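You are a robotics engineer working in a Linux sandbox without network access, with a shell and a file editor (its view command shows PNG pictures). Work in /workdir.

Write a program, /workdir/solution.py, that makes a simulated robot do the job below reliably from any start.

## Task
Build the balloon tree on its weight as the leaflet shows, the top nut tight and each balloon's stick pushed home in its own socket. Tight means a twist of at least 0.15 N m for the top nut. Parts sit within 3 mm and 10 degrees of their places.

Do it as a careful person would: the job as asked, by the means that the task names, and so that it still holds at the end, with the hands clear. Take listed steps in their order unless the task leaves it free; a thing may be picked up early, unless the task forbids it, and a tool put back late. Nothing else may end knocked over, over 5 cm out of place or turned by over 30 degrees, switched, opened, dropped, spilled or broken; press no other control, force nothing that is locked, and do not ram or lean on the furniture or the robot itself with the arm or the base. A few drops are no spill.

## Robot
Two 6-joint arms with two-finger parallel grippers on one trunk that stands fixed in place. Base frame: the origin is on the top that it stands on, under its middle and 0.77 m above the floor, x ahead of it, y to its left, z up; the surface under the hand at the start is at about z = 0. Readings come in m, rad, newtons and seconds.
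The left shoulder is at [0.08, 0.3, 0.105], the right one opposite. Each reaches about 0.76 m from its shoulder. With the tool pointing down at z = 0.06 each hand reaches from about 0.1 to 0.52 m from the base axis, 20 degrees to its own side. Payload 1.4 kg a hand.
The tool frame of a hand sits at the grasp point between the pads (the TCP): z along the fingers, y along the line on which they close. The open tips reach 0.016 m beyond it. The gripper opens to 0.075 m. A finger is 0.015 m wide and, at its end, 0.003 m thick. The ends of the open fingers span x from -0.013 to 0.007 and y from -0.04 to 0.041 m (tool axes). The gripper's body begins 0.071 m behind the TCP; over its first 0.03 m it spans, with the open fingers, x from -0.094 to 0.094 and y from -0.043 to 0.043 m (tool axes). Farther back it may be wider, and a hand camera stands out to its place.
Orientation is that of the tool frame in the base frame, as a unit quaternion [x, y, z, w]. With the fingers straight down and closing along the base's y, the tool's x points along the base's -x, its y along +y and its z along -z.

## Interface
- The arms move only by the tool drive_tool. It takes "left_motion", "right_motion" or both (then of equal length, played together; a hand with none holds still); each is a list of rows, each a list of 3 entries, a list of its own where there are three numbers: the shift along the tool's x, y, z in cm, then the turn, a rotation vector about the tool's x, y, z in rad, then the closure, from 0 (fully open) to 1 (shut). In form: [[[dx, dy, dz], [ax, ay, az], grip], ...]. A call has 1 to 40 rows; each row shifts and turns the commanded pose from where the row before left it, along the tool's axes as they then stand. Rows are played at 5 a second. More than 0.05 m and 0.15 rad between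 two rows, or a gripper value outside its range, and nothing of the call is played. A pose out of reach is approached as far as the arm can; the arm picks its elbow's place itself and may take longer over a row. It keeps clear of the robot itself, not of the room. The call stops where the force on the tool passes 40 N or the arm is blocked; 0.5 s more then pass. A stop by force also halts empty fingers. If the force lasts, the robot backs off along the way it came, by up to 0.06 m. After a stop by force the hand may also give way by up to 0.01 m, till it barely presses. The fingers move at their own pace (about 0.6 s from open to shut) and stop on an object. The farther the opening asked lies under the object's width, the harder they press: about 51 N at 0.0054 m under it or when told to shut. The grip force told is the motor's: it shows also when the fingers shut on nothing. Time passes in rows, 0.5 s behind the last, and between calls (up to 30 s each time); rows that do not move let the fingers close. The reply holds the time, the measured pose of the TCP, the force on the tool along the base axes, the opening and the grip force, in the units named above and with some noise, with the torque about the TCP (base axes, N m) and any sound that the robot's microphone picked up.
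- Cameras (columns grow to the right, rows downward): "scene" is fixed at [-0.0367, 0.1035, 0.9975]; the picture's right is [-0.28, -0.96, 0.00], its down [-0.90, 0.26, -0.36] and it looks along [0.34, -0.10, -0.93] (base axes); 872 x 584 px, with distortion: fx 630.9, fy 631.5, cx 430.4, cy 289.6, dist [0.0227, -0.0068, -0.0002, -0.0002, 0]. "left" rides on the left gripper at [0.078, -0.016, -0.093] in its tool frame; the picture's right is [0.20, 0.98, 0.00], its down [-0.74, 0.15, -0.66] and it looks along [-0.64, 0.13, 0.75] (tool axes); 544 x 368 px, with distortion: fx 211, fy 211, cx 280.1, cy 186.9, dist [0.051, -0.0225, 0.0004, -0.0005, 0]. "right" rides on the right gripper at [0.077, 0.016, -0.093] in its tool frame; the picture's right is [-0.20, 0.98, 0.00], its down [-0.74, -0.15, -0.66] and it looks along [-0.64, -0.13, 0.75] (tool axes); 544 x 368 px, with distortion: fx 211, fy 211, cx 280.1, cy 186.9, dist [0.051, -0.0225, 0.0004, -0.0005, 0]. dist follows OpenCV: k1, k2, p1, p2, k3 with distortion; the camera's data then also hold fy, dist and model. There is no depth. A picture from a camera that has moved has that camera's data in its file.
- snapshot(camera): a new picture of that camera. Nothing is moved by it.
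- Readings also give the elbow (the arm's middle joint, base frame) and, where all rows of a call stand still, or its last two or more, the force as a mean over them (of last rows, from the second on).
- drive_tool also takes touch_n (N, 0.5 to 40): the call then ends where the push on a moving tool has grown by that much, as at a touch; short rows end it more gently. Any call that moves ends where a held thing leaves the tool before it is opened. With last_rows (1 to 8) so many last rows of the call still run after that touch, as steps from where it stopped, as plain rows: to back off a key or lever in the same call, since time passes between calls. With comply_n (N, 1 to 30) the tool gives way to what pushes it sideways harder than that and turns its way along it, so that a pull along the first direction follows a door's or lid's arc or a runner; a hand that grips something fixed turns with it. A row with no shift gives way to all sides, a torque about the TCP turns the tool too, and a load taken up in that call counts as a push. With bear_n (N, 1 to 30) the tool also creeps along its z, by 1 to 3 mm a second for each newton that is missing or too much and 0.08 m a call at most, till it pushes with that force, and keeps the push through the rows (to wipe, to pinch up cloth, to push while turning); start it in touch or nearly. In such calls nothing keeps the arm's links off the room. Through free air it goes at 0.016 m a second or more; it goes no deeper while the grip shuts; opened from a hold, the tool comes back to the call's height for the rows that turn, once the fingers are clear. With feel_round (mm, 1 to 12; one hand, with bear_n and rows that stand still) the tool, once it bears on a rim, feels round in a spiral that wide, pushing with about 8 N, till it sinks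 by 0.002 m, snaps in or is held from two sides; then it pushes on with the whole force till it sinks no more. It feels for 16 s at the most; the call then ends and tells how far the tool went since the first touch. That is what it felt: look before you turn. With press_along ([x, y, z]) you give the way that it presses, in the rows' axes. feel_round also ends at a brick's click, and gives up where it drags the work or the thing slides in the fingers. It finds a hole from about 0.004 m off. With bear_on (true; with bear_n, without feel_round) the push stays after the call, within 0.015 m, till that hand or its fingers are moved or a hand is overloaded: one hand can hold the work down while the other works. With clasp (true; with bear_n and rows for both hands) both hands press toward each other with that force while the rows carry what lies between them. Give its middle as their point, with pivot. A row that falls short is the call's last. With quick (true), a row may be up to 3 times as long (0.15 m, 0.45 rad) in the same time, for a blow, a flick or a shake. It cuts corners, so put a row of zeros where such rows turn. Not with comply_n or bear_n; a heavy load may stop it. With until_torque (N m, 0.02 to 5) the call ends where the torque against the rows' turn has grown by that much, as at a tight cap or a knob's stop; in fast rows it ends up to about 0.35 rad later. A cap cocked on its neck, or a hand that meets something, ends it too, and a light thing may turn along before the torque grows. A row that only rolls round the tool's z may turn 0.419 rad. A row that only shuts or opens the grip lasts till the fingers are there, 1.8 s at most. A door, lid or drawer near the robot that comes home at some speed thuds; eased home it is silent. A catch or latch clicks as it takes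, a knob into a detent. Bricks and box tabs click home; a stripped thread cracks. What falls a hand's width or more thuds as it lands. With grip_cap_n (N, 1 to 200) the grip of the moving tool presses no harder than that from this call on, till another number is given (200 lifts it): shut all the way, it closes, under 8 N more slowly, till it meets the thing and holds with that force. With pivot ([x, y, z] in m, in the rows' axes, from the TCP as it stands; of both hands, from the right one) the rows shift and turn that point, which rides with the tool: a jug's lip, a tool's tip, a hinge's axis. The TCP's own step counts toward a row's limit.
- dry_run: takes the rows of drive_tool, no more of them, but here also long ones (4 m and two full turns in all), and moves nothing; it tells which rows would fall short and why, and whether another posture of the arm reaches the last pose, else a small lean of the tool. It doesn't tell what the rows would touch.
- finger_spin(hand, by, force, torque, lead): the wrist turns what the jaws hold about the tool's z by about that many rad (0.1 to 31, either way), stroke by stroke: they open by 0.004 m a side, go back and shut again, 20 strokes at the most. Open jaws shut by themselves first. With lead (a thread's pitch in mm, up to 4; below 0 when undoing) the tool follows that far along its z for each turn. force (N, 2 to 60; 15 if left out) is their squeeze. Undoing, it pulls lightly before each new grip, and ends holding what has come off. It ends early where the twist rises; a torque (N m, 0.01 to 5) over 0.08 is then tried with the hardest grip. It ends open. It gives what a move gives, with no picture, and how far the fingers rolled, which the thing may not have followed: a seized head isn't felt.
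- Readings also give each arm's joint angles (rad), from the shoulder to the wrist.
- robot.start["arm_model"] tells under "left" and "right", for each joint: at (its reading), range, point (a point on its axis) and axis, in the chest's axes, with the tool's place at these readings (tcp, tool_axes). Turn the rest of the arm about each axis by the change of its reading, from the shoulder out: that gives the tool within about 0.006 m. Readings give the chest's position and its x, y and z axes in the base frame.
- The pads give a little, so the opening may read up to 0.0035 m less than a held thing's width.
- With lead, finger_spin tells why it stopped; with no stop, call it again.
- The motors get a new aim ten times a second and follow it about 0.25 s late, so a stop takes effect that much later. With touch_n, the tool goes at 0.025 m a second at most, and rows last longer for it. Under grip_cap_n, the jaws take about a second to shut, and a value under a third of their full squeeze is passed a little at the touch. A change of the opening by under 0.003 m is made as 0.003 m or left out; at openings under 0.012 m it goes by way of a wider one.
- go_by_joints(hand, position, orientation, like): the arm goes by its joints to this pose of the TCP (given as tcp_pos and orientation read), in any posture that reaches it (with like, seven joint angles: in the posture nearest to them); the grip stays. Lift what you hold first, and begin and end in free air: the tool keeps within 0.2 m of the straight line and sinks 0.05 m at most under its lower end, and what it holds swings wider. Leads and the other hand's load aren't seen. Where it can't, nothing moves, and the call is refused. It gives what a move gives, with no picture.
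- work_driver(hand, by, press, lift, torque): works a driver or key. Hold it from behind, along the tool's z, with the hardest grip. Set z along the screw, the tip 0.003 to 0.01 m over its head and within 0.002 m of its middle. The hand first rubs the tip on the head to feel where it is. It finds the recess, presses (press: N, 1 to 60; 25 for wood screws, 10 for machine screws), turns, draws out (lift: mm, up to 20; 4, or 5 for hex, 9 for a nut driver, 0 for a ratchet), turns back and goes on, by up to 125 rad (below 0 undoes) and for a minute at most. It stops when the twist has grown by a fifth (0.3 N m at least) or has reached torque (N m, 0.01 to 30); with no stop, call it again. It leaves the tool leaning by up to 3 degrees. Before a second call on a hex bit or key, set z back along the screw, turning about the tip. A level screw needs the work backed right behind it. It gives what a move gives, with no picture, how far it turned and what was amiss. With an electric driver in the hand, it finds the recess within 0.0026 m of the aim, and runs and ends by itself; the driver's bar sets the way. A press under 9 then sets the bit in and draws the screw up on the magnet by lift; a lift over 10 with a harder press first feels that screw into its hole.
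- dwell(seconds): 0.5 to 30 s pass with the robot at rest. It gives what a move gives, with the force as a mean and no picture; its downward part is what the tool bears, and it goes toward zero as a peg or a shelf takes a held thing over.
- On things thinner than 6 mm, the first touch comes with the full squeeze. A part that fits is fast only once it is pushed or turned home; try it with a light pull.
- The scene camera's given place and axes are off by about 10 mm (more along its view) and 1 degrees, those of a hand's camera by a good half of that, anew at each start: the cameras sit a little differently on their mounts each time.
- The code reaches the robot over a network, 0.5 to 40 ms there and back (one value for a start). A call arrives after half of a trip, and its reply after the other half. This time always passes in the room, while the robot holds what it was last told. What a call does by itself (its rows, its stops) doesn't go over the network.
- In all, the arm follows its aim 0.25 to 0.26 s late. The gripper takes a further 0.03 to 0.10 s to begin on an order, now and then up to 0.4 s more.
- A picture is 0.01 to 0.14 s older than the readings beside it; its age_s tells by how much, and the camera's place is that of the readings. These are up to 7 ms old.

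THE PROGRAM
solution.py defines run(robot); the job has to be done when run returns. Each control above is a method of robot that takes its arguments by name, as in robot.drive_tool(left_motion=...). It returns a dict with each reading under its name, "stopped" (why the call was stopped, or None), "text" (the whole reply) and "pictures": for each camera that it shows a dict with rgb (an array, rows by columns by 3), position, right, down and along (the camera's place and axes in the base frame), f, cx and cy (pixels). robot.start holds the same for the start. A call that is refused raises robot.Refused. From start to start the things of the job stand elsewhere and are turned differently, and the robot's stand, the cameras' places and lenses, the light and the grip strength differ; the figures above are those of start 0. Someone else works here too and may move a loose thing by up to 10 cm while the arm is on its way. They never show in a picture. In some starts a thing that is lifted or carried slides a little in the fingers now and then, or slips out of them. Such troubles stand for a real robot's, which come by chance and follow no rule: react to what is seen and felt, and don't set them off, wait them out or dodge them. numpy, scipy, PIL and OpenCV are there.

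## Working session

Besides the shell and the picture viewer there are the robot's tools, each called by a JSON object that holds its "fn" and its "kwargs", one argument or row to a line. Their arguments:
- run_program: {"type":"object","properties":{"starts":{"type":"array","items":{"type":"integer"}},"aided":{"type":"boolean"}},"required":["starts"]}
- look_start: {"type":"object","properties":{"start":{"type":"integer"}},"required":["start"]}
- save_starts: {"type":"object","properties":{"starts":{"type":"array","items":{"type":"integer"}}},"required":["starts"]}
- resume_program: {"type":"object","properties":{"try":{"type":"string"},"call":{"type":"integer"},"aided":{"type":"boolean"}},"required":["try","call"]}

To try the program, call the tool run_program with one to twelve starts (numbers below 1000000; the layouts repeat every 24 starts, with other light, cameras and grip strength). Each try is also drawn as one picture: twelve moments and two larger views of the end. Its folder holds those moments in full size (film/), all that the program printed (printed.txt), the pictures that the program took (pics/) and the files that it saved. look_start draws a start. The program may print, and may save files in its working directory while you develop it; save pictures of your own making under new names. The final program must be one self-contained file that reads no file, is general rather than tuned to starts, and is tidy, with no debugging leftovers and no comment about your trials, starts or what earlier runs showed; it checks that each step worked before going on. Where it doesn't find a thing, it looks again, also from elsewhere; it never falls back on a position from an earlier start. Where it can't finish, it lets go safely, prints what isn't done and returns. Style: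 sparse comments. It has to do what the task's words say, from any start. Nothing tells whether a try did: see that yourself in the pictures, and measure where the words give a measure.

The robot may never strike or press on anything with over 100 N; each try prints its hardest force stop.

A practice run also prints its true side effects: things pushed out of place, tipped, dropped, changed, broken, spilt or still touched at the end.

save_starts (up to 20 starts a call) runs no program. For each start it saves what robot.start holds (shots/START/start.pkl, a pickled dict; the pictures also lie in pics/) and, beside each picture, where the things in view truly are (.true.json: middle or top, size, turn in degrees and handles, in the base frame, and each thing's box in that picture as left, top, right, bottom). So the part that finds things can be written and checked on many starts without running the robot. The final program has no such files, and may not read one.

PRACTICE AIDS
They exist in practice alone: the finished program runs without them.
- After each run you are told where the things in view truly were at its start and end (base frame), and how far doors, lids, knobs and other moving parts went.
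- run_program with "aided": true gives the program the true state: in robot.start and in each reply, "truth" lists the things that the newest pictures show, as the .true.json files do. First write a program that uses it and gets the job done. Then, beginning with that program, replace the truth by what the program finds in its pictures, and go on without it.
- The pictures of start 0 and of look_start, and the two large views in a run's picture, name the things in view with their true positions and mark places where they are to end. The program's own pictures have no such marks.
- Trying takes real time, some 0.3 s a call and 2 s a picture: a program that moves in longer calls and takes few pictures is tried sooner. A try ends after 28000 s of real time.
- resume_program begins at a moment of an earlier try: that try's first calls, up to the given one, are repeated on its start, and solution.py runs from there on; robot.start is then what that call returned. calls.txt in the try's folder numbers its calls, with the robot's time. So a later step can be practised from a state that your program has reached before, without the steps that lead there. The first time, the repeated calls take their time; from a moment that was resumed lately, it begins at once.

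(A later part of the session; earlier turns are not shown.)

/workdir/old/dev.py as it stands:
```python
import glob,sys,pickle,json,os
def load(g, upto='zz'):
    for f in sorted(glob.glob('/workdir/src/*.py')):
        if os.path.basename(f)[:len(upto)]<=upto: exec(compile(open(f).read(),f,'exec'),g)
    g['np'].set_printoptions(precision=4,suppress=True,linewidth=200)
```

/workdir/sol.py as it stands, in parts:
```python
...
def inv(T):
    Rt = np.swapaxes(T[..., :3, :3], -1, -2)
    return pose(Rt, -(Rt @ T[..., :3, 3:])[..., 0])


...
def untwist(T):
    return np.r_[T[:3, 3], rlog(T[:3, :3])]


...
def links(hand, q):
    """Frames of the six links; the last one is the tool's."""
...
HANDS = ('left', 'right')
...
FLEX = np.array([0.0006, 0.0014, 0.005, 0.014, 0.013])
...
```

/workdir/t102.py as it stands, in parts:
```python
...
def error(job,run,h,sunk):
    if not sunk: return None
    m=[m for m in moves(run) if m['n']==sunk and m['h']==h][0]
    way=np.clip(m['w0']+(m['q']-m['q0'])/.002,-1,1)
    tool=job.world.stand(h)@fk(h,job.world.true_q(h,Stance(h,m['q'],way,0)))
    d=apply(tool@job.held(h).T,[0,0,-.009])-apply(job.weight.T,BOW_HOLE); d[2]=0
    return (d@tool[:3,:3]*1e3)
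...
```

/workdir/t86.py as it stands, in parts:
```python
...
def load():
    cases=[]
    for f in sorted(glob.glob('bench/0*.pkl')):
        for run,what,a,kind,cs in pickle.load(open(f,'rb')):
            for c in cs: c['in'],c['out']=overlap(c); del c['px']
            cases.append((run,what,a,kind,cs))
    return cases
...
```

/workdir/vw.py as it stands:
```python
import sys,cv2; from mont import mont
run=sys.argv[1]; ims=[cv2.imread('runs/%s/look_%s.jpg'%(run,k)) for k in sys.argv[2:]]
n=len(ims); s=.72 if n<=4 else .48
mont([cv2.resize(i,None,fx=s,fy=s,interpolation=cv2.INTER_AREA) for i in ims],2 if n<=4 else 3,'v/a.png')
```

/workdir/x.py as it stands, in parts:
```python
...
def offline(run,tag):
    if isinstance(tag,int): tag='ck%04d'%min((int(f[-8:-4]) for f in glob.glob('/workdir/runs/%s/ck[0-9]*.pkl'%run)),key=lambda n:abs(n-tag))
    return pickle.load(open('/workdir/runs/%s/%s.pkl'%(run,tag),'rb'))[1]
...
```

View /workdir/runs/049_start229/film.png

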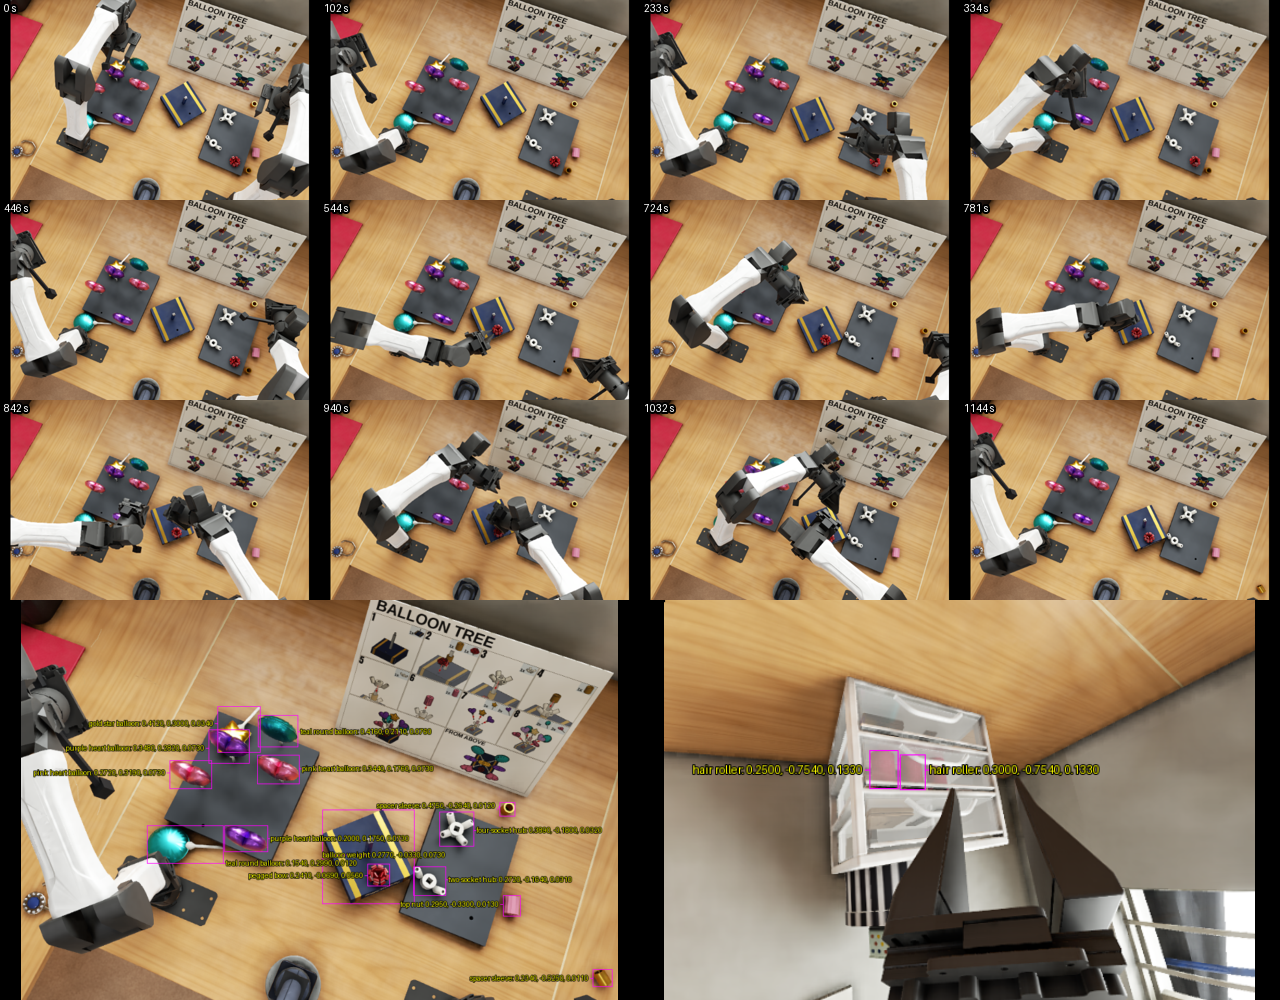

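```bash
cd /workdir && sed -n 1,135p runs/049_start229/log.txt | cut -c1-250
```

```text
survey  #0 t0
  gather (. . . . . . .) -> purple[201 175   5]/t1/1.57 purple[346 284   4]/t1/1.53 teal[417 210   5]/t2/1.51 teal[178 234   5]/t83/1.50 pink[346 176   5]/t2/1.53 pink[273 320   5]/t2/1.52 star[474 287  25]/t80/1.42 bow[ 234 -261   29]/t38/1.25 nut[ 
== ck #47 t102 cpu 19 wall 120
stand_weight  #48 t102
  best_stand  -> [280  20   0] yaw -45 from [362   1   0] yaw -36, [0.66 0.61 0.82 0.72 0.91 0.88 0.91 0.66 0.91 0.88 0.9  0.81 0.91] #48 t102 cpu14
  take left weight rod/a36/z70 [362   1   0] #48 t102
      look #51 l: weight 333/0.56
      look #53 l: weight 333/0.59
      look #55 l: weight 340/0.55
    grip left weight rod/a36/z70 [0 0 0] (left) 200 -> gap9.7 F[-5  3  0] #58 t128 
  look #65 l+s: weight 478/0.65
== ck #66 t139 cpu 34 wall 164
examine bow #67 t139
  look #72 r+r: weight 151/0.25 board 146/0.10!
  gather (. . .) {'bow': 1} False -> bow[ 232 -257   29]/t0/1.00 missing {} #73 t153 
  look #77 r+r: weight 304/0.28 board 178/0.14!
  gather (. . . . .) {'bow': 1} False -> bow[ 231 -258   29]/t0/1.24 missing {} #78 t158 cpu4
  look #78 r+r+r+r: bow 365/0.42 weight 455/0.29 block 35/0.04! board 323/0.13!
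== ck #79 t165 cpu 43 wall 191
examine sleeve #80 t165
  look #84 r+r: weight 132/0.11! board 97/0.09!
  gather (. . .) {'sleeve': 1} False ->  missing {'sleeve': 1} #85 t178 
  !! the sleeve is not where it was (in examine) #85 t178
== ck (trouble) #86 t181
recover  #86 t181
  locate weight -> False [287  17   0] #91 t182 
  take_stock  #91 t182
    tour  #91 t182
    look #136 l+l+l+l+l+l+l+l+l+l+r+r+r+r+r+r+r+r+r+r+s: purple 637/0.65 purple 710/0.68 teal 776/0.71 teal 701/0.79 pink 733/0.66 pink 715/0.64 star 701/0.67 nut 413/0.50 hub4 1513/0.66 hub2 1094/0.65 sleeve 535/0.55 bow 526/0.35 weight 3607/0.64
    gather (. . . . . . .) -> sleeve[ 220 -321   13]/t0/1.22 missing {} #136 t267 
== ck #137 t272 cpu 51 wall 294
examine sleeve #138 t272
  look #142 r+r: weight 257/0.25 board 59/0.07!
  gather (. . .) {'sleeve': 1} False -> sleeve[ 479 -254   12]/t0/0.89 missing {} #143 t288 
  look #147 r+r: board 44/0.01!
  gather (. . . . .) {'sleeve': 1} False -> sleeve[ 484 -268   14]/t0/1.10 missing {} #148 t294 
  look #148 r+r+r+r: sleeve 318/0.46 weight 251/0.26 board 104/0.05!
== ck #149 t297 cpu 56 wall 320
examine sleeve #150 t297
  look #154 r+r: weight 149/0.16! board 115/0.03!
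  gather (. . .) {'sleeve': 1} False -> sleeve[ 222 -323   21]/t159/0.81 missing {} #155 t306 
  look #159 r+r: weight 298/0.21 board 182/0.05!
  gather (. . . . .) {'sleeve': 1} False ->  missing {'sleeve': 1} #160 t311 
  !! the sleeve is not where it was (in examine) #160 t311
== ck (trouble) #161 t315
recover  #161 t315
  locate weight -> False [287  17   0] #166 t317 
  take_stock  #166 t317
    tour  #166 t317
    look #211 l+l+l+l+l+l+l+l+l+l+r+r+r+r+r+r+r+r+r+r+s: purple 637/0.66 purple 710/0.67 teal 791/0.70 teal 695/0.78 pink 736/0.65 pink 712/0.65 star 701/0.67 nut 413/0.52 hub4 1511/0.66 hub2 1090/0.67 bow 520/0.38 sleeve 521/0.17! weight 3599/0.65
    gather (. . . . . . .) -> sleeve[ 221 -321   13]/t0/1.27 sleeve[ 476 -263   12]/t1/1.16 missing {} #211 t398 
== ck #212 t406 cpu 70 wall 424
examine sleeve #213 t406
  look #218 r+r: weight 117/0.35 board 137/0.03!
  gather (. . .) {'sleeve': 1} False -> sleeve[ 223 -323   20]/t9/0.80 missing {} #219 t419 
  look #223 r+r: weight 234/0.39 board 231/0.04!
  gather (. . . . .) {'sleeve': 1} False -> sleeve[ 223 -322   19]/t2/0.99 missing {} #224 t423 
  look #224 r+r+r+r: sleeve 313/0.35 weight 351/0.40 board 370/0.04!
== ck #225 t428 cpu 76 wall 448
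examine sleeve #226 t428
  look #230 r+r: weight 77/0.17 board 59/0.06!
  gather (. . .) {'sleeve': 1} False -> sleeve[ 477 -263   12]/t0/0.91 missing {} #231 t442 
  look #235 r+r: 
  gather (. . . . .) {'sleeve': 1} False -> sleeve[ 492 -270   11]/t89/0.87 missing {} #236 t446 
  look #236 r+r+r+r: sleeve 280/0.27 weight 75/0.17 board 84/0.04!
== ck #237 t450 cpu 81 wall 469
choose (<lower sleeve> <bow>) (bow sleeve sleeve) ((False 0 14) (False 0.001 40)) -> (<bow> bow right dome/a-35/z8 [ 231 -260   26] None) #238 t450 
take right bow dome/a-35/z8 [ 231 -260   26] 200 #238 t450
    look #242 r: bow 61/0.47 weight 145/0.58
    look #244 r: bow 64/0.42 weight 105/0.51
  grip right bow dome/a-35/z8 [0 0 0] (right) 200 -> gap36.7 F[1 3 0] #247 t466 
look #250 r: bow 55/0.38 weight 116/0.58
load bow moved [-0.2  0.2  0.6 -0.4 -0.4 -0.3] gap36.7 F[-1  1 -4]
fetched block 0/0.00 board 76/0.58
== ck #251 t470 cpu 83 wall 484
choose (<lower sleeve> <bow>) (bow) ((False 0 14) (False 0.001 40)) -> (<bow> bow right held/a0/z0 None None) #251 t470 
put right <bow> #251 t470
  look #258 l+l+r: bow 246/0.38 weight 698/0.52
  look #258 l+l+r: bow 248/0.44 weight 695/0.52
  look #258 l+l+r: bow 231/0.46 weight 695/0.53
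  look #258 l+l+r: bow 251/0.45 weight 695/0.52
  look #258 l+l+r: bow 272/0.32 weight 703/0.52
  load bow moved [-5.6  1.5  5.6  2.8  2.7  0.8] gap36.7 F[-5 -3  0]
    look #266 l+r: bow 157/0.41 weight 492/0.59
    look #270 l+r: bow 156/0.40 weight 491/0.60
  line_up right <bow> [0 0 0] (left right) -> rel[ 0.4 -0.  16.  -0.2  0.2 -1.2] gap36.7 F[4 0 0] #270 t500 
    feel_in True 0.4,-0.1,3.5 0.4,-0.2,1.6 0.1,-0.0,-0.7 -0.0,0.1,-4.8 0.6,-0.1,-7.1 gap36.7 F[-1  0  3] #274 t503
    sink right <bow> [0 0 0] 0 1 -> True rel[ 0.7  0.8  0.4  0.2 -0.4  0.2] gap36.7 F[1 0 5] #275 t504 
    look #279 l+r: bow 111/0.35 weight 481/0.55
    look #279 l+r: bow 125/0.36 weight 482/0.54
    look #279 l+r: bow 109/0.39 weight 481/0.55
    look #279 l+r: bow 60/0.41 weight 482/0.55
    look #279 l+r: bow 125/0.31 weight 482/0.54
    load bow moved [-0.1  0.2  0.3 -0.1  0.4 -0.1] gap36.7 F[-1  0  1]
  slide_home right <bow> [0 0 0] (left right) -> True rel[ 0.9  0.5  0.1  0.9 -0.3 -0.5] gap36.7 F[-1  0  1] #279 t506 
  look #285 l+r: bow 138/0.46 weight 482/0.65
  -> off [-0.1  0.2 -0.2  0.3 -0.2 89.2] TRUE weight [287, 16, 64] y-44.0 t0 | bow [254, -19, 42] y97.0 t0  cpu7
== ck #286 t512 cpu 89 wall 532
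choose (<lower sleeve>) (sleeve sleeve) ((False 0 14) (False 0.001 40)) -> (<lower sleeve> sleeve right body/a-35/z4 [ 222 -322   19] None) #287 t512 
take right sleeve body/a-35/z4 [ 222 -322   19] 200 #287 t512
    look #290 r: sleeve 49/0.12!
    !! the sleeve is not where it was (in grip) #290 t518
== ck (trouble) #291 t520
recover  #291 t520
  locate weight -> False [287  17   0] #296 t521 
== ck #297 t522 cpu 91 wall 541
examine sleeve #298 t522
  look #303 r+r: board 93/0.02!
  gather (. . .) {'sleeve': 1} False -> sleeve[ 225 -326   12]/t1/0.71 missing {} #304 t536 
  look #308 r+r: weight 205/0.49 board 143/0.09!
  gather (. . . . .) {'sleeve': 1} False -> sleeve[ 224 -324   12]/t0/0.86 missing {} #309 t543 
  look #309 r+r+r+r: sleeve 306/0.18! weight 206/0.49 board 234/0.07!
== ck #310 t547 cpu 96 wall 567
choose (<lower sleeve>) (sleeve sleeve) ((False 0 14) (False 0.001 40)) -> (<lower sleeve> sleeve right body/a36/z4 [ 224 -324   12] None) #311 t547 
take right sleeve body/a36/z4 [ 224 -324   12] 200 #311 t547
    look #314 r: sleeve 68/0.26 weight 73/0.19 board 120/0.11!
    look #316 r: sleeve 72/0.27 weight 59/0.20 board 115/0.09!
      #317 drive_tool: stopped in row 3 (right hand): the force on the tool passed its limit at 40 N (the readings are from after the stop); the commanded pose is now the measured one | stops so far: 1, the hardest at 40 N / stopped in row 3 (right h
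      #318 drive_tool: None | stops so far: 1, the hardest at 40 N
      #319 drive_tool: None | stops so far: 1, the hardest at 40 N
      #320 drive_tool: None | stops so far: 1, the hardest at 40 N
  grip right sleeve body/a36/z4 [0 0 0] (right) 200 -> gap20.9 F[-4  2  5] #320 t558 
  #321 drive_tool: None | stops so far: 1, the hardest at 40 N
  #322 drive_tool: None | stops so far: 1, the hardest at 40 N
look #323 r: sleeve 31/0.19 weight 156/0.29 board 129/0.10!
look #323 r: sleeve 32/0.40 weight 156/0.29 board 129/0.10!
load sleeve moved [-5.1  1.6  1.8 -1.   8.8 -2.7] gap20.9 F[ 0  0 -5]
fetched block 39/0.40 board 129/0.10
  #324 dwell: None | stops so far: 1, the hardest at 40 N
== ck #324 t562 cpu 97 wall 583
choose (<lower sleeve>) (sleeve) ((False 0 14) (False 0.001 40)) -> (<lower sleeve> sleeve right held/a-27/z0 None None) #324 t562 
put right <lower sleeve> #324 t562
    #325 drive_tool: None | stops so far: 1, the hardest at 40 N
    #326 drive_tool: None | stops so far: 1, the hardest at 40 N
    #327 drive_tool: None | stops so far: 1, the hardest at 40 N
```

```bash
cd /workdir && ls runs/049_start229 | grep '^look_' | sed 's/look_//; s/.jpg//' | sort -n | head -40 | tr '\n' ' '; python vw.py 049_start229 70r 72r 77r 82r 84r 142r 242r 314r 316r
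```

```text
51l 53l 55l 64l 70r 72r 75r 77r 82r 84r 90l 91r 140r 142r 145r 147r 152r 154r 157r 159r 165l 166r 215r 218r 221r 223r 228r 230r 233r 235r 242r 244r 250r 255l 257l 258r 265l 266r 269l 270r 
```

View /workdir/v/a.png

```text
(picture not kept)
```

```bash
cd /workdir && cat src/e_world.py | sed -n 1,175p; sed -n '/^def shift_by_colours/,$p' src/f_find.py
```

```text
# ---------------------------------------------------------------- estimate of robot and things

LINK_MASS = ((0, (0, 0, 0)), (1.3, (0, 0, 0.14)), (1.0, (-0.055, 0, 0.125)), (0.45, (-0.05, 0, 0.05)),
             (0.35, (0, 0, 0.005)), (0.65, (-0.035, 0, -0.08)))
JOINT_AXIS = (2, 1, 1, 1, 0, 2)
FLEX = np.array([0.0006, 0.0014, 0.005, 0.014, 0.013])
BACKLASH = np.array([0.0036, 0.0006, 0.0005, 0.0007, 0.0017, 0.002])


def read_joints(hand, reading):
    """The joint angles, made finer by the reading of the tool's pose."""
    q = np.delete(reading[hand + '_joint angles'], 2)
    T = fk(hand, q)
    R = Rotation.from_quat(reading[hand + '_orientation']).as_matrix()
    weight = np.repeat([7.0, 1.0], 3)
    J = jacobian(hand, q) * weight[:, None]
    miss = np.r_[reading[hand + '_tcp_pos'] - T[:3, 3], rlog(R @ T[:3, :3].T)] * weight
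    return q + np.linalg.solve(J.T @ J + np.eye(6), J.T @ miss)


def joint_twists(hand, frames):
    axes = np.array([F[:3, k] for F, k in zip(frames, JOINT_AXIS)])
    if hand == 'left':
        axes *= np.array([-1, 1, 1, 1, -1, -1])[:, None]
    points = np.array([F[:3, 3] for F in frames[:5] + frames[4:5]])
    return np.vstack([np.cross(points, axes).T, axes.T])


def gravity_torque(hand, q):
    frames = links(hand, q)
    loads = [np.r_[0, 0, -9.81 * m, np.cross(apply(F, c), [0, 0, -9.81 * m])] for F, (m, c) in zip(frames, LINK_MASS)]
    return np.sum(np.cumsum(loads[::-1], 0)[::-1] * joint_twists(hand, frames).T, 1)


def finger_poses(tool, gap):
    return [tool @ side @ pose(None, [0, gap / 2, 0]) for side in (np.eye(4), MIRROR)]


class Stance:
    """One arm's readings: joint angles, the way each joint last went, and the opening."""

    def __init__(self, hand, q, way, gap):
        self.q, self.way, self.gap = np.array(q), np.array(way), gap
        self.terms = np.hstack([np.eye(6), np.eye(6), np.diag(gravity_torque(hand, q))[:, 1:], -np.diag(way)])


class Thing:
    def __init__(self, kind, T, at):
        self.kind, self.shape, self.T, self.at = kind, SHAPES[kind], T, at
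        self.parent, self.seen, self.agreement, self.worth, self.sure = None, 0, 0, 0, False


class World:
    """A Gaussian estimate of the arms' errors, the cameras' places and the things' poses."""

    DRIFT = 0.001
    PLAY = 0.0006

    def __init__(self, start):
        self.cov, self.things = np.zeros((0, 0)), []
        self.mount, self.mount_at, self.error, self.error_at, self.foot, self.foot_at = {}, {}, {}, {}, {}, {}
        for hand in HANDS:
            tool = pose(Rotation.from_quat(start[hand + '_orientation']).as_matrix(), start[hand + '_tcp_pos'])
            self.mount[hand] = inv(tool) @ camera_pose(start['pictures'][hand])
            self.mount_at[hand] = self.grow([0.004, 0.004, 0.007] + [0.008] * 3)
            self.error[hand] = np.r_[np.zeros(12), FLEX, BACKLASH]
            self.error_at[hand] = self.grow(np.r_[0.013, 0.009, 0.009, [0.038] * 3, [0] * 6, 0.7 * FLEX, 0.4 * BACKLASH])
            self.foot[hand] = links(hand, np.zeros(6))[0] @ pose(ry(-0.019))
            self.foot_at[hand] = self.grow([0.012, 0.004, 0.004, 0.005, 0.012, 0.002])
        self.mount['scene'] = camera_pose(start['pictures']['scene'])
        self.mount_at['scene'] = self.grow([0.01, 0.01, 0.02] + [0.02] * 3)
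        # The errors go together so that the fingertips lie within some millimetres of their readings.
        frames = self.frames({hand: Stance(hand, read_joints(hand, start), np.zeros(6), 0) for hand in HANDS})
        J = np.vstack([(adjoint(inv(frames[hand][0][-1])) @ frames[hand][1])[:3, :-12] for hand in HANDS])
        self.cov -= self.cov @ J.T @ np.linalg.solve(J @ self.cov @ J.T + 0.004 ** 2 * np.eye(6), J @ self.cov)

    def grow(self, sigma):
        n = len(self.cov)
        self.cov = np.pad(self.cov, (0, len(sigma)))
        self.cov[n:, n:] = np.diag(np.square(sigma))
        return slice(n, len(self.cov))

    def add(self, kind, T, sigma):
        self.things.append(Thing(kind, T, self.grow(sigma)))
        return self.things[-1]

    def reset(self, thing, parent, T, cov):
        """Forget what was known of the thing's pose."""
        thing.parent, thing.T = parent, T
        self.cov[thing.at, :] = self.cov[:, thing.at] = 0
        self.cov[thing.at, thing.at] = cov

    def loosen(self, thing, cov):
        self.cov[thing.at, thing.at] += cov

    def wander(self, hand, distance):
        """The part of an arm's error that no model catches changes as the posture does."""
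        keep, at = np.exp(-distance ** 2), np.arange(6, 12) + self.error_at[hand].start
        self.error[hand][6:12] *= keep
        self.cov[at] *= keep
        self.cov[:, at] *= keep
        self.cov[at, at] += self.DRIFT ** 2 * (1 - keep ** 2)

    def stand(self, hand):
        """Takes poses from the arm's own frame to where they truly are."""
        return self.foot[hand] @ mirrored(hand, pose(None, -BASE))

    def true_q(self, hand, stance):
        return stance.q + stance.terms @ self.error[hand]

    def frames(self, stances, slack=np.zeros(12)):
        """Link frames of both arms, and how the tools move with the unknowns (the last 12 are play)."""
        out = {None: ([np.eye(4)], np.zeros((6, len(self.cov) + 12)))}
        for k, hand in enumerate(HANDS):
            frames = list(self.stand(hand) @ links(hand, self.true_q(hand, stances[hand]) + slack[6 * k:6 * k + 6]))
            A = np.zeros((6, len(self.cov) + 12))
            A[:, self.foot_at[hand]] = adjoint(self.foot[hand])
            J = joint_twists(hand, frames)
            A[:, self.error_at[hand]] = J @ stances[hand].terms
            A[:, len(self.cov) + 6 * k:][:, :6] = J
            out[hand] = frames, A
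        return out

    def locate(self, thing, frames):
        if isinstance(thing.parent, Thing):
            P, A = self.locate(thing.parent, frames)
        else:
            P, A = frames[thing.parent][0][-1], frames[thing.parent][1]
        T, A = P @ thing.T, A.copy()
        A[:, thing.at] += adjoint(T)
        return T, A

    def attach(self, thing, parent, stances):
        """Let the thing ride on a hand or on another thing from now on (None: it stays put)."""
        frames, n = self.frames(stances), len(self.cov)
        T, before = self.locate(thing, frames)
        thing.parent, thing.T = parent, np.eye(4)
        thing.T = inv(self.locate(thing, frames)[0]) @ T
        F = np.eye(n)
        F[thing.at] += (adjoint(inv(T)) @ (before - self.locate(thing, frames)[1]))[:, :n]
        self.cov = F @ self.cov @ F.T

    def aim(self, shot):
        frames = self.frames(shot.stance, shot.slack)
        (*_, tool), A = frames[shot.camera if shot.camera in HANDS else None]
        shot.C, A = tool @ self.mount[shot.camera], A.copy()
        A[:, self.mount_at[shot.camera]] += adjoint(shot.C)
        shot.bodies, shot.fingers = [], []
        for hand in HANDS:
            arm = frames[hand][0]
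            pads = finger_poses(arm[5], shot.stance[hand].gap)
            shot.bodies += [(FINGER, T) for T in pads] + [(PALM, arm[5])]
            shot.bodies += list(zip(LINKS, arm))[:5 if hand == shot.camera else 6]
            if hand == shot.camera:
                shot.fingers = pads
        return frames, A

    def memo(self):
        return self.cov.copy(), dict(self.mount), dict(self.error), dict(self.foot), [thing.T for thing in self.things]

    def recall(self, memo):
        self.cov, self.mount, self.error, self.foot = (part.copy() for part in memo[:4])
        for thing, T in zip(self.things, memo[4]):
            thing.T = T

    def nudge(self, dx):
        for camera, at in self.mount_at.items():
            self.mount[camera] = self.mount[camera] @ twist(dx[at])
        for hand, at in self.error_at.items():
            self.error[hand] = self.error[hand] + dx[at]
            self.foot[hand] = self.foot[hand] @ twist(dx[self.foot_at[hand]])
        for thing in self.things:
            thing.T = thing.T @ twist(dx[thing.at])
def shift_by_colours(world, shots, at, scale, n=160):
    """Move some of the unknowns toward where the colours in the shots suit the things best."""
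    dx, score = np.zeros((n, len(world.cov))), np.zeros(n)
    dx[:, at] = scale * RNG.multivariate_normal(np.zeros(len(at)), world.cov[np.ix_(at, at)], n)
    for shot in shots:
        frames, camera = world.aim(shot)
        for thing in world.things:
            T, A = world.locate(thing, frames)
            d = dx @ (A - camera)[:, :-12].T
            if d.any():
                score += colour_score(thing.shape, pose(Rotation.from_rotvec(d[:, 3:]).as_matrix(), d[:, :3]) @ T, [shot])
    world.nudge(dx[np.argsort(-score)[:n // 16]].mean(0))


def calibrate(world, shots):
    """Fit the arms, their cameras and the things to the shots: first by colours, then by edges."""
    memo, fits = world.memo(), []
    own = {hand: [shot for shot in shots if shot.camera == hand] for hand in HANDS}
    while len(fits) < 4 and all(worth < 0.5 for worth, _ in fits):
        world.recall(memo)
        for scale in (1, 0.8, 0.6, 0.45, 0.3, 0.2):
            for hand in HANDS:
                shift_by_colours(world, own[hand], np.r_[world.error_at[hand], world.foot_at[hand]], scale)
            for thing in world.things:
                shift_by_colours(world, shots, np.r_[thing.at], scale)
        for reach, rounds in ((20, 8), (10, 7), (6, 6)):
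            world.cov = memo[0]
            edges = world.absorb(shots, world.things, 0.001, rounds, True, reach)
        worth = min(agreement([e for (shot, key), e in edges.items() if shot in own[hand] and key in world.things]) for hand in HANDS)
        fits.append((worth, world.memo()))
    world.recall(max(fits, key=lambda fit: fit[0])[1])
    for shot in shots:
        world.aim(shot)


def place_scene_camera(world, shot):
    """The fixed camera may see few edges, and many false ones: its fit is begun many times."""
    memo, fits = world.memo(), []
    for _ in range(20):
        world.recall(memo)
        for scale in (1.5, 1, 0.6, 0.3):
            shift_by_colours(world, [shot], np.r_[world.mount_at['scene']], scale)
        for reach in (10, 5):
            world.cov = memo[0]
            edges = world.absorb([shot], world.things, reach=reach)
        fits.append((agreement(edges.values()), world.memo()))
    world.recall(max(fits, key=lambda fit: fit[0])[1])
    world.aim(shot)


def read_table(world, shots):
    """Calibrate arms and cameras on the boards and the weight, and add these and the leaflet; the first shot is the scene's."""
    for shot in shots:
        world.aim(shot)
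        shot.blank([], afresh=True)
    square_on = -PI / 2 + np.linspace(-0.3, 0.3, 4)
    xs = np.arange(0.2, 0.45, 0.03)
    for kind, ys, yaws in (('block', np.arange(0.1, 0.42, 0.03), square_on), ('board', np.arange(-0.38, -0.05, 0.03), square_on),
                           ('weight', np.arange(-0.18, 0.19, 0.03), np.arange(8) * PI / 8)):
        world.add(kind, find_standing(kind, shots, xs, ys, yaws)[0], [0.012, 0.012, 0, 0, 0, 0.06])
    block, board, weight = world.things
    calibrate(world, shots[1:])
    place_scene_camera(world, shots[0])
    if hole_darkness(weight.T @ pose(rz(PI)), shots) > hole_darkness(weight.T, shots):
        weight.T = weight.T @ pose(rz(PI))
    gains = balance(shots, (block, board))
    for shot in shots:
        shot.blank([(weight.shape, weight.T)], afresh=True)
    T, _ = find_standing('leaflet', shots, np.arange(0.56, 0.76, 0.03), np.arange(-0.3, 0.2, 0.05), square_on)
    world.add('leaflet', T, [0.015, 0.008, 0, 0, 0, 0.04])
    return gains
```

```bash
cd /workdir && export OMP_NUM_THREADS=1 OPENBLAS_NUM_THREADS=1 && cat > t120.py <<'E'
from x import *
PICS[0]=False; LOG[0]=open('/dev/null','w')
import json
def show(w,run,tag):
    for h in HANDS:
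        p=json.load(open('runs/%s/pics/000_%s.json'%(run,h))); sd=np.sqrt(w.cov.diagonal())
        m0=w.m0[h]
        print(tag,h[0],'err',(w.error[h][:6]*1e3).round(),'sd',(sd[w.error_at[h]][:6]*1e3).round(1),'flex',(w.error[h][12:17]/FLEX).round(1),'mount',(untwist(inv(m0)@w.mount[h])*1e3).round(1),'foot',(untwist(inv(links(h,np.zeros(6))[0])@w.foot[h])*1e3).round(1))
import pickle
for run in sys.argv[1:]:
    job=offline(run,0); w=job.world
    w.m0={h:offline(run,0).world.mount[h] for h in HANDS}
    for h in HANDS:
        sd=np.sqrt(w.cov.diagonal())
        print(run[-3:],h[0],'err',(w.error[h][:6]*1e3).round().astype(int),'sd',(sd[w.error_at[h]][:6]*1e3).round(1),'flex',(w.error[h][12:17]/FLEX).round(1),'cam',(w.mount[h][:3,3]*1e3).round(1),'foot',(untwist(inv(links(h,np.zeros(6))[0])@w.foot[h])*1e3).round().astype(int))
E
python t120.py $(cd runs; ls -d 049_*) | cut -c1-220
```

```text
222 l err [ -4  -6  -5   1 -25  65] sd [5.7 2.3 6.3 5.3 1.4 2.6] flex [1.6 0.8 1.  1.1 1.1] cam [ 74.  -19.2 -89.6] foot [-2  4  0  3 -5  0]
222 r err [ -8  14 -10  -1 -33 -19] sd [5.7 2.2 6.2 5.2 1.4 2.6] flex [1.5 0.4 0.6 0.8 1.2] cam [ 75.8  14.9 -93.5] foot [ -2  -3  -2  -3 -23  -1]
223 l err [ -2   5  -8 -21 -13 -42] sd [5.7 2.1 6.2 5.2 1.4 2.6] flex [1.6 1.4 0.8 0.8 1.4] cam [ 76.  -20.3 -96.1] foot [ -4   1   0   2 -18   2]
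223 r err [-16   6  -7 -41 -54 -47] sd [5.7 2.2 6.2 5.2 1.4 2.6] flex [1.2 0.1 0.5 0.5 1.4] cam [ 79.6  21.6 -88.8] foot [-12  -1  -2 -11 -16  -1]
224 l err [ 10  10  -8  39  60 -45] sd [5.7 2.2 6.2 5.3 1.3 2.6] flex [2.  0.1 0.2 1.1 1. ] cam [ 82.6 -25.  -95.9] foot [  3  -5  -6  -3 -26   0]
224 r err [  9  10  -2 -10  17 -25] sd [5.7 2.3 6.3 5.4 1.4 2.7] flex [ 0.7  0.3 -0.   1.1  0.9] cam [ 76.3  25.4 -94.1] foot [ -5   2  -1   0 -17  -1]
225 l err [ -9   1  -3  24  -5 -30] sd [5.4 2.2 6.3 5.5 1.4 2.6] flex [1.4 0.5 1.2 0.8 1. ] cam [ 78.3 -14.8 -85. ] foot [  1   0  -3   0 -12   2]
225 r err [ 22   9 -20  91  45  40] sd [5.4 2.2 6.2 5.1 1.3 2.7] flex [ 1.9 -0.1  0.7  0.9  0.5] cam [ 91.5  19.3 -99. ] foot [ 19   0  -7  -1 -13   0]
226 l err [-10   2  -5 -93 -20   8] sd [5.3 2.3 6.3 5.4 1.5 2.7] flex [1.1 0.2 0.1 1.1 0.9] cam [ 76.1 -20.1 -96.6] foot [-25   3   1   6 -13   1]
226 r err [  1   6  -5  40 -14 -46] sd [5.3 2.2 6.3 5.4 1.4 2.6] flex [1.1 1.3 1.1 1.5 0.9] cam [ 69.3  15.  -94.4] foot [ 14   3  -3   0 -18   0]
227 l err [ -4   1  -5  -8 -28  -8] sd [5.7 2.2 6.2 5.3 1.4 2.6] flex [1.7 0.7 0.8 0.8 0.9] cam [ 74.7 -12.9 -89.1] foot [  0   2  -2   3 -14   2]
227 r err [ -7   3  -7 -13 -11 -48] sd [5.7 2.2 6.2 5.3 1.4 2.5] flex [0.9 1.  0.2 0.9 1.2] cam [ 73.8  15.2 -90.6] foot [ -3   1  -1  -1 -12   0]
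228 l err [-11  12   3  18 -27   6] sd [5.7 2.1 6.2 5.4 1.3 2.8] flex [2.  1.  0.8 1.  1.5] cam [  87.7  -17.2 -102.7] foot [  8   3  -1   1 -29   0]
228 r err [ 11   4 -12  61  45 -35] sd [5.7 2.2 6.3 5.4 1.3 2.6] flex [1.2 0.5 0.3 1.1 0.4] cam [ 68.9  14.9 -88.6] foot [ 14   6  -6   1 -17   1]
229 l err [-2 13 -2 67 10 -9] sd [5.7 2.1 6.1 5.2 1.3 2.6] flex [1.8 0.2 0.9 1.1 1.4] cam [ 82.2 -19.  -95.7] foot [ 14   0  -4  -3 -27   2]
229 r err [ 12  25 -44  29   0 -25] sd [5.7 2.3 6.5 5.7 1.4 3.1] flex [ 2.1 -0.9  2.5  2.   1.1] cam [ 83.2  10.  -94.6] foot [ -3  -2  -3  -1 -33   0]/workdir/t120.py:14: RuntimeWarning: invalid value encountered in sqrt
  sd=np.sqrt(w.cov.diagonal())
```

{"fn": "save_starts", "kwargs": {
  "starts": [229,225,226,228]
}}

```text
shots/229: start.pkl, pics/000_scene.true.json, pics/000_right.true.json, pics/000_left.true.json
shots/225: start.pkl, pics/000_scene.true.json, pics/000_right.true.json, pics/000_left.true.json
shots/226: start.pkl, pics/000_scene.true.json, pics/000_right.true.json, pics/000_left.true.json
shots/228: start.pkl, pics/000_scene.true.json, pics/000_right.true.json, pics/000_left.true.json
```

```bash
cd /workdir && sed -n 1,165p src/d_sight.py
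```

```text
# ---------------------------------------------------------------- pictures

HANDS = ('left', 'right')


def camera_pose(picture):
    return pose(frame(picture['along'], picture['right']), picture['position'])


class Shot:
    """One picture; C is the camera's pose and bodies are the (shape, pose) pairs of the robot."""

    def __init__(self, camera, picture, stance):
        self.camera, self.stance = camera, stance
        self.rgb = np.ascontiguousarray(picture['rgb'][..., :3], np.uint8)
        self.gain, self.codes = np.float32([1, 1, 1]) / 255, None
        self.f = np.array([picture['f'], picture.get('fy', picture['f'])])
        self.centre = np.array([picture['cx'], picture['cy']])
        self.k = np.array(picture.get('dist', np.zeros(5)), float)
        self.size = np.array(self.rgb.shape[1::-1])
        self.C, self.bodies = camera_pose(picture), []
        self.slack = np.zeros(12)

    def project(self, P):
        """Pixels, depths and whether the points lie within the picture."""
        Q = (P - self.C[:3, 3]) @ self.C[:3, :3]
        depth = np.maximum(Q[..., 2], 1e-4)
        x, y = Q[..., 0] / depth, Q[..., 1] / depth
        r2 = x * x + y * y
        r = np.minimum(r2, 2.8)
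        k1, k2, p1, p2, k3 = self.k
        scale = 1 + r * (k1 + r * (k2 + r * k3))
        uv = np.stack([x * scale + 2 * p1 * x * y + p2 * (r + 2 * x * x),
                       y * scale + 2 * p2 * x * y + p1 * (r + 2 * y * y)], -1) * self.f + self.centre
        return uv, depth, (depth > 0.015) & (r2 < 2.8) & ((uv > 2) & (uv < self.size - 3)).all(-1)

    def colours(self, uv):
        flat = np.clip(uv, -9, 9999).reshape(-1, 2).astype(np.float32)
        rows = np.zeros((len(flat) // 1024 + 1, 1024, 2), np.float32)
        rows.reshape(-1, 2)[:len(flat)] = flat
        out = cv2.remap(self.rgb, rows, None, cv2.INTER_LINEAR, borderMode=cv2.BORDER_REPLICATE)
        return out.reshape(-1, 3)[:len(flat)].reshape(uv.shape[:-1] + (3,)) * self.gain

    def blank(self, bodies, afresh=False):
        """Mark the pixels that the bodies cover as telling nothing."""
        if afresh or self.codes is None:
            self.codes = colour_code(self.rgb * self.gain)
            bodies = self.bodies + bodies
        for shape, T in bodies:
            for *_, corners in shape.solids:
                uv, depth, _ = self.project(apply(T, corners))
                if depth.min() > 0.01:
                    hull = cv2.convexHull(np.clip(uv, -5000, 5000).round().astype(np.int32))
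                    cv2.fillConvexPoly(self.codes, hull, -1)
                    cv2.polylines(self.codes, [hull], True, -1, 3)

    def look_up(self, P):
        """Colour codes at the points; -1 where they can't be seen."""
        uv, _, inside = self.project(P)
        u, v = np.moveaxis((uv * inside[..., None] + 0.5).astype(np.int32), -1, 0)
        return np.where(inside, self.codes[v, u], -1)

    def hidden(self, P, bodies):
        out = np.zeros(len(P), bool)
        for shape, T in bodies:
            R, p = T[:3, :3], T[:3, 3]
            i = np.flatnonzero(~out)
            out[i] = shape.hides((self.C[:3, 3] - p) @ R, (P[i] - p) @ R)
        return out

    def in_front(self, shape, T, bodies):
        """Those bodies that might hide part of the shape."""
        if not bodies:
            return []
        eye = self.C[:3, 3]
        to = apply(T, shape.middle) - eye
        others = np.array([apply(B, s.middle) for s, B in bodies]) - eye
        radii = np.array([s.radius for s, _ in bodies])
        spread = np.arcsin(np.minimum(radii / norm(others), 1)) + np.arcsin(min(shape.radius / norm(to), 1))
        near = ((angle(others, to) < spread) | (norm(others) < radii)) & (norm(others) - radii < norm(to) + shape.radius)
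        return [b for b, k in zip(bodies, near) if k]


class Edges:
    """The visible edges of one shape in one shot, and where the picture has them."""

    def __init__(self, shot, shape, T, bodies, spacing=2.5):
        self.shot, self.shape = shot, shape
        eye = (shot.C[:3, 3] - T[:3, 3]) @ T[:3, :3]
        i, outward, rim = shape.contour(eye)
        P = apply(T, shape.P[i])
        uv, depth, inside = shot.project(P)
        along = shot.project(P + shape.T[i] @ T[:3, :3].T * 1e-4)[0] - uv
        pixels = norm(along) * 1e4 * shape.length[i]
        keep = inside & (np.diff(np.r_[0, np.cumsum(np.minimum(pixels / spacing, 1)) // 1]) > 0)
        keep[keep] = ~shape.hides(eye, shape.P[i[keep]])
        keep[keep] = ~shot.hidden(P[keep], shot.in_front(shape, T, bodies))
        self.i, self.rim = i[keep], rim[keep]
        aside = shot.project(P[keep] + outward[keep] @ T[:3, :3].T * 1e-4)[0] - uv[keep]
        self.side = np.sign(along[keep, 0] * aside[:, 1] - along[keep, 1] * aside[:, 0] + 1e-12)
        self.count = len(self.i)

    def place(self, T):
        """Project the samples; W tells how far each moves across its edge for a twist of the shape."""
        shot, shape = self.shot, self.shape
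        P = apply(T, shape.P[self.i])
        moved, depth, _ = shot.project(P + 1e-5 * np.vstack([np.zeros(3), np.eye(3)])[:, None])
        self.uv, self.scale = moved[0], shot.f[0] / depth[0]
        J = (moved[1:] - moved[0]) * 1e5
        along = unit(np.einsum('nk,knc->nc', shape.T[self.i] @ T[:3, :3].T, J))
        self.normal = np.c_[-along[:, 1], along[:, 0]] * self.side[:, None]
        g = np.einsum('knc,nc->nk', J, self.normal)
        self.W = np.hstack([g, np.cross(P, g)])
        arms = P - np.average(P, 0, shape.slop[self.i] ** 2)
        self.bent = np.cross(arms, g) / np.sqrt(np.average(norm(arms) ** 2, 0, shape.slop[self.i] ** 2) + 1e-6)

    def search(self, reach):
        """Look across each edge, up to reach pixels, for the step in colour that suits it best."""
        shape, n = self.shape, self.count
        reach = np.clip(reach + 2 * shape.slop[self.i] * self.scale, 2, 40)
        step = np.maximum(reach / 16, 0.5)
        half = int(np.ceil((reach / step).max())) + 6
        t = np.arange(-half, half + 1) * step[:, None]
        line = self.uv[:, None] + t[..., None] * self.normal[:, None]
        beside = self.normal[:, None, ::-1] * [0.9, -0.9]
        rgb = self.shot.colours(np.stack([line - beside, line, line + beside])).mean(0)
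        paint = PAINT_TABLE[shape.paint[self.i, None], colour_code(rgb)]
        slope = np.sqrt(np.sum((rgb[:, 2:] - rgb[:, :-2]) ** 2, -1))
        slope = (slope[:, :-2] + 2 * slope[:, 1:-1] + slope[:, 2:]) / 4
        a, b, c = slope[:, 3:-5], slope[:, 4:-4], slope[:, 5:-3]
        sums = np.cumsum(np.c_[np.zeros(n), paint], 1)
        mean = (sums[:, 4:] - sums[:, :-4]) / 4
        inner, outer = mean[:, :-9], mean[:, 9:]
        suits = np.where(self.rim[:, None], (0.15 + inner) * (1.1 - 0.7 * outer), 0.1 + 0.4 * (inner + outer))
        t = t[:, 6:-6]
        score = ((b >= a) & (b > c)) * b * b / (b * b + 0.05 ** 2) * suits * np.exp(-2 * (t / reach[:, None]) ** 2)
        score[np.abs(t) > reach[:, None]] = 0
        k = (np.arange(n), score.argmax(1))
        a, b, c = a[k], b[k], c[k]
        self.r = t[k] + step * np.clip((a - c) / np.minimum(2 * (a - 2 * b + c), -1e-9), -0.5, 0.5)
        self.strength = b * b / (b * b + 0.05 ** 2) * np.minimum(suits[k] / 0.5, 1) * (score[k] > 0)
        self.trust = self.strength * score[k] / (score.sum(1) + 1e-9)
        self.sigma = np.sqrt(0.45 ** 2 + (shape.slop[self.i] * self.scale) ** 2 + (0.1 * reach) ** 2)

    def equations(self, wobble=8e-5):
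        """Normal equations for a twist of the shape, allowing for bloom and for model error."""
        w = self.trust / self.sigma ** 2 / (1 + (self.r / (1.5 * self.sigma)) ** 2) ** 1.5
        w *= min(1, (60 / max(self.trust.sum(), 1)) ** 0.5) * 0.6
        slop = np.maximum(0.8 * self.shape.slop[self.i, None], wobble)
        J = np.c_[self.W, self.rim * (0.3 + 0.3 * self.shape.slop[self.i] * self.scale), self.W[:, :3] * slop, self.bent * slop]
        H, b = J.T @ (J * w[:, None]), J.T @ (w * self.r)
        K = H[:6, 6:] @ np.linalg.inv(H[6:, 6:] + np.eye(7))
        return H[:6, :6] - K @ H[6:, :6], b[:6] - K @ b[6:]

    def agreement(self):
        """The share of the edges that the picture bears out."""
        return np.sum(self.strength * np.exp(-0.25 * (self.r / self.sigma) ** 2)) / max(self.count, 1)


def adjoint(T):
    """Maps a twist in the axes of T to a twist about the base's origin."""
    R, p = T[:3, :3], T[:3, 3]
    return np.block([[R, np.cross(p, R.T).T], [np.zeros((3, 3)), R]])
```

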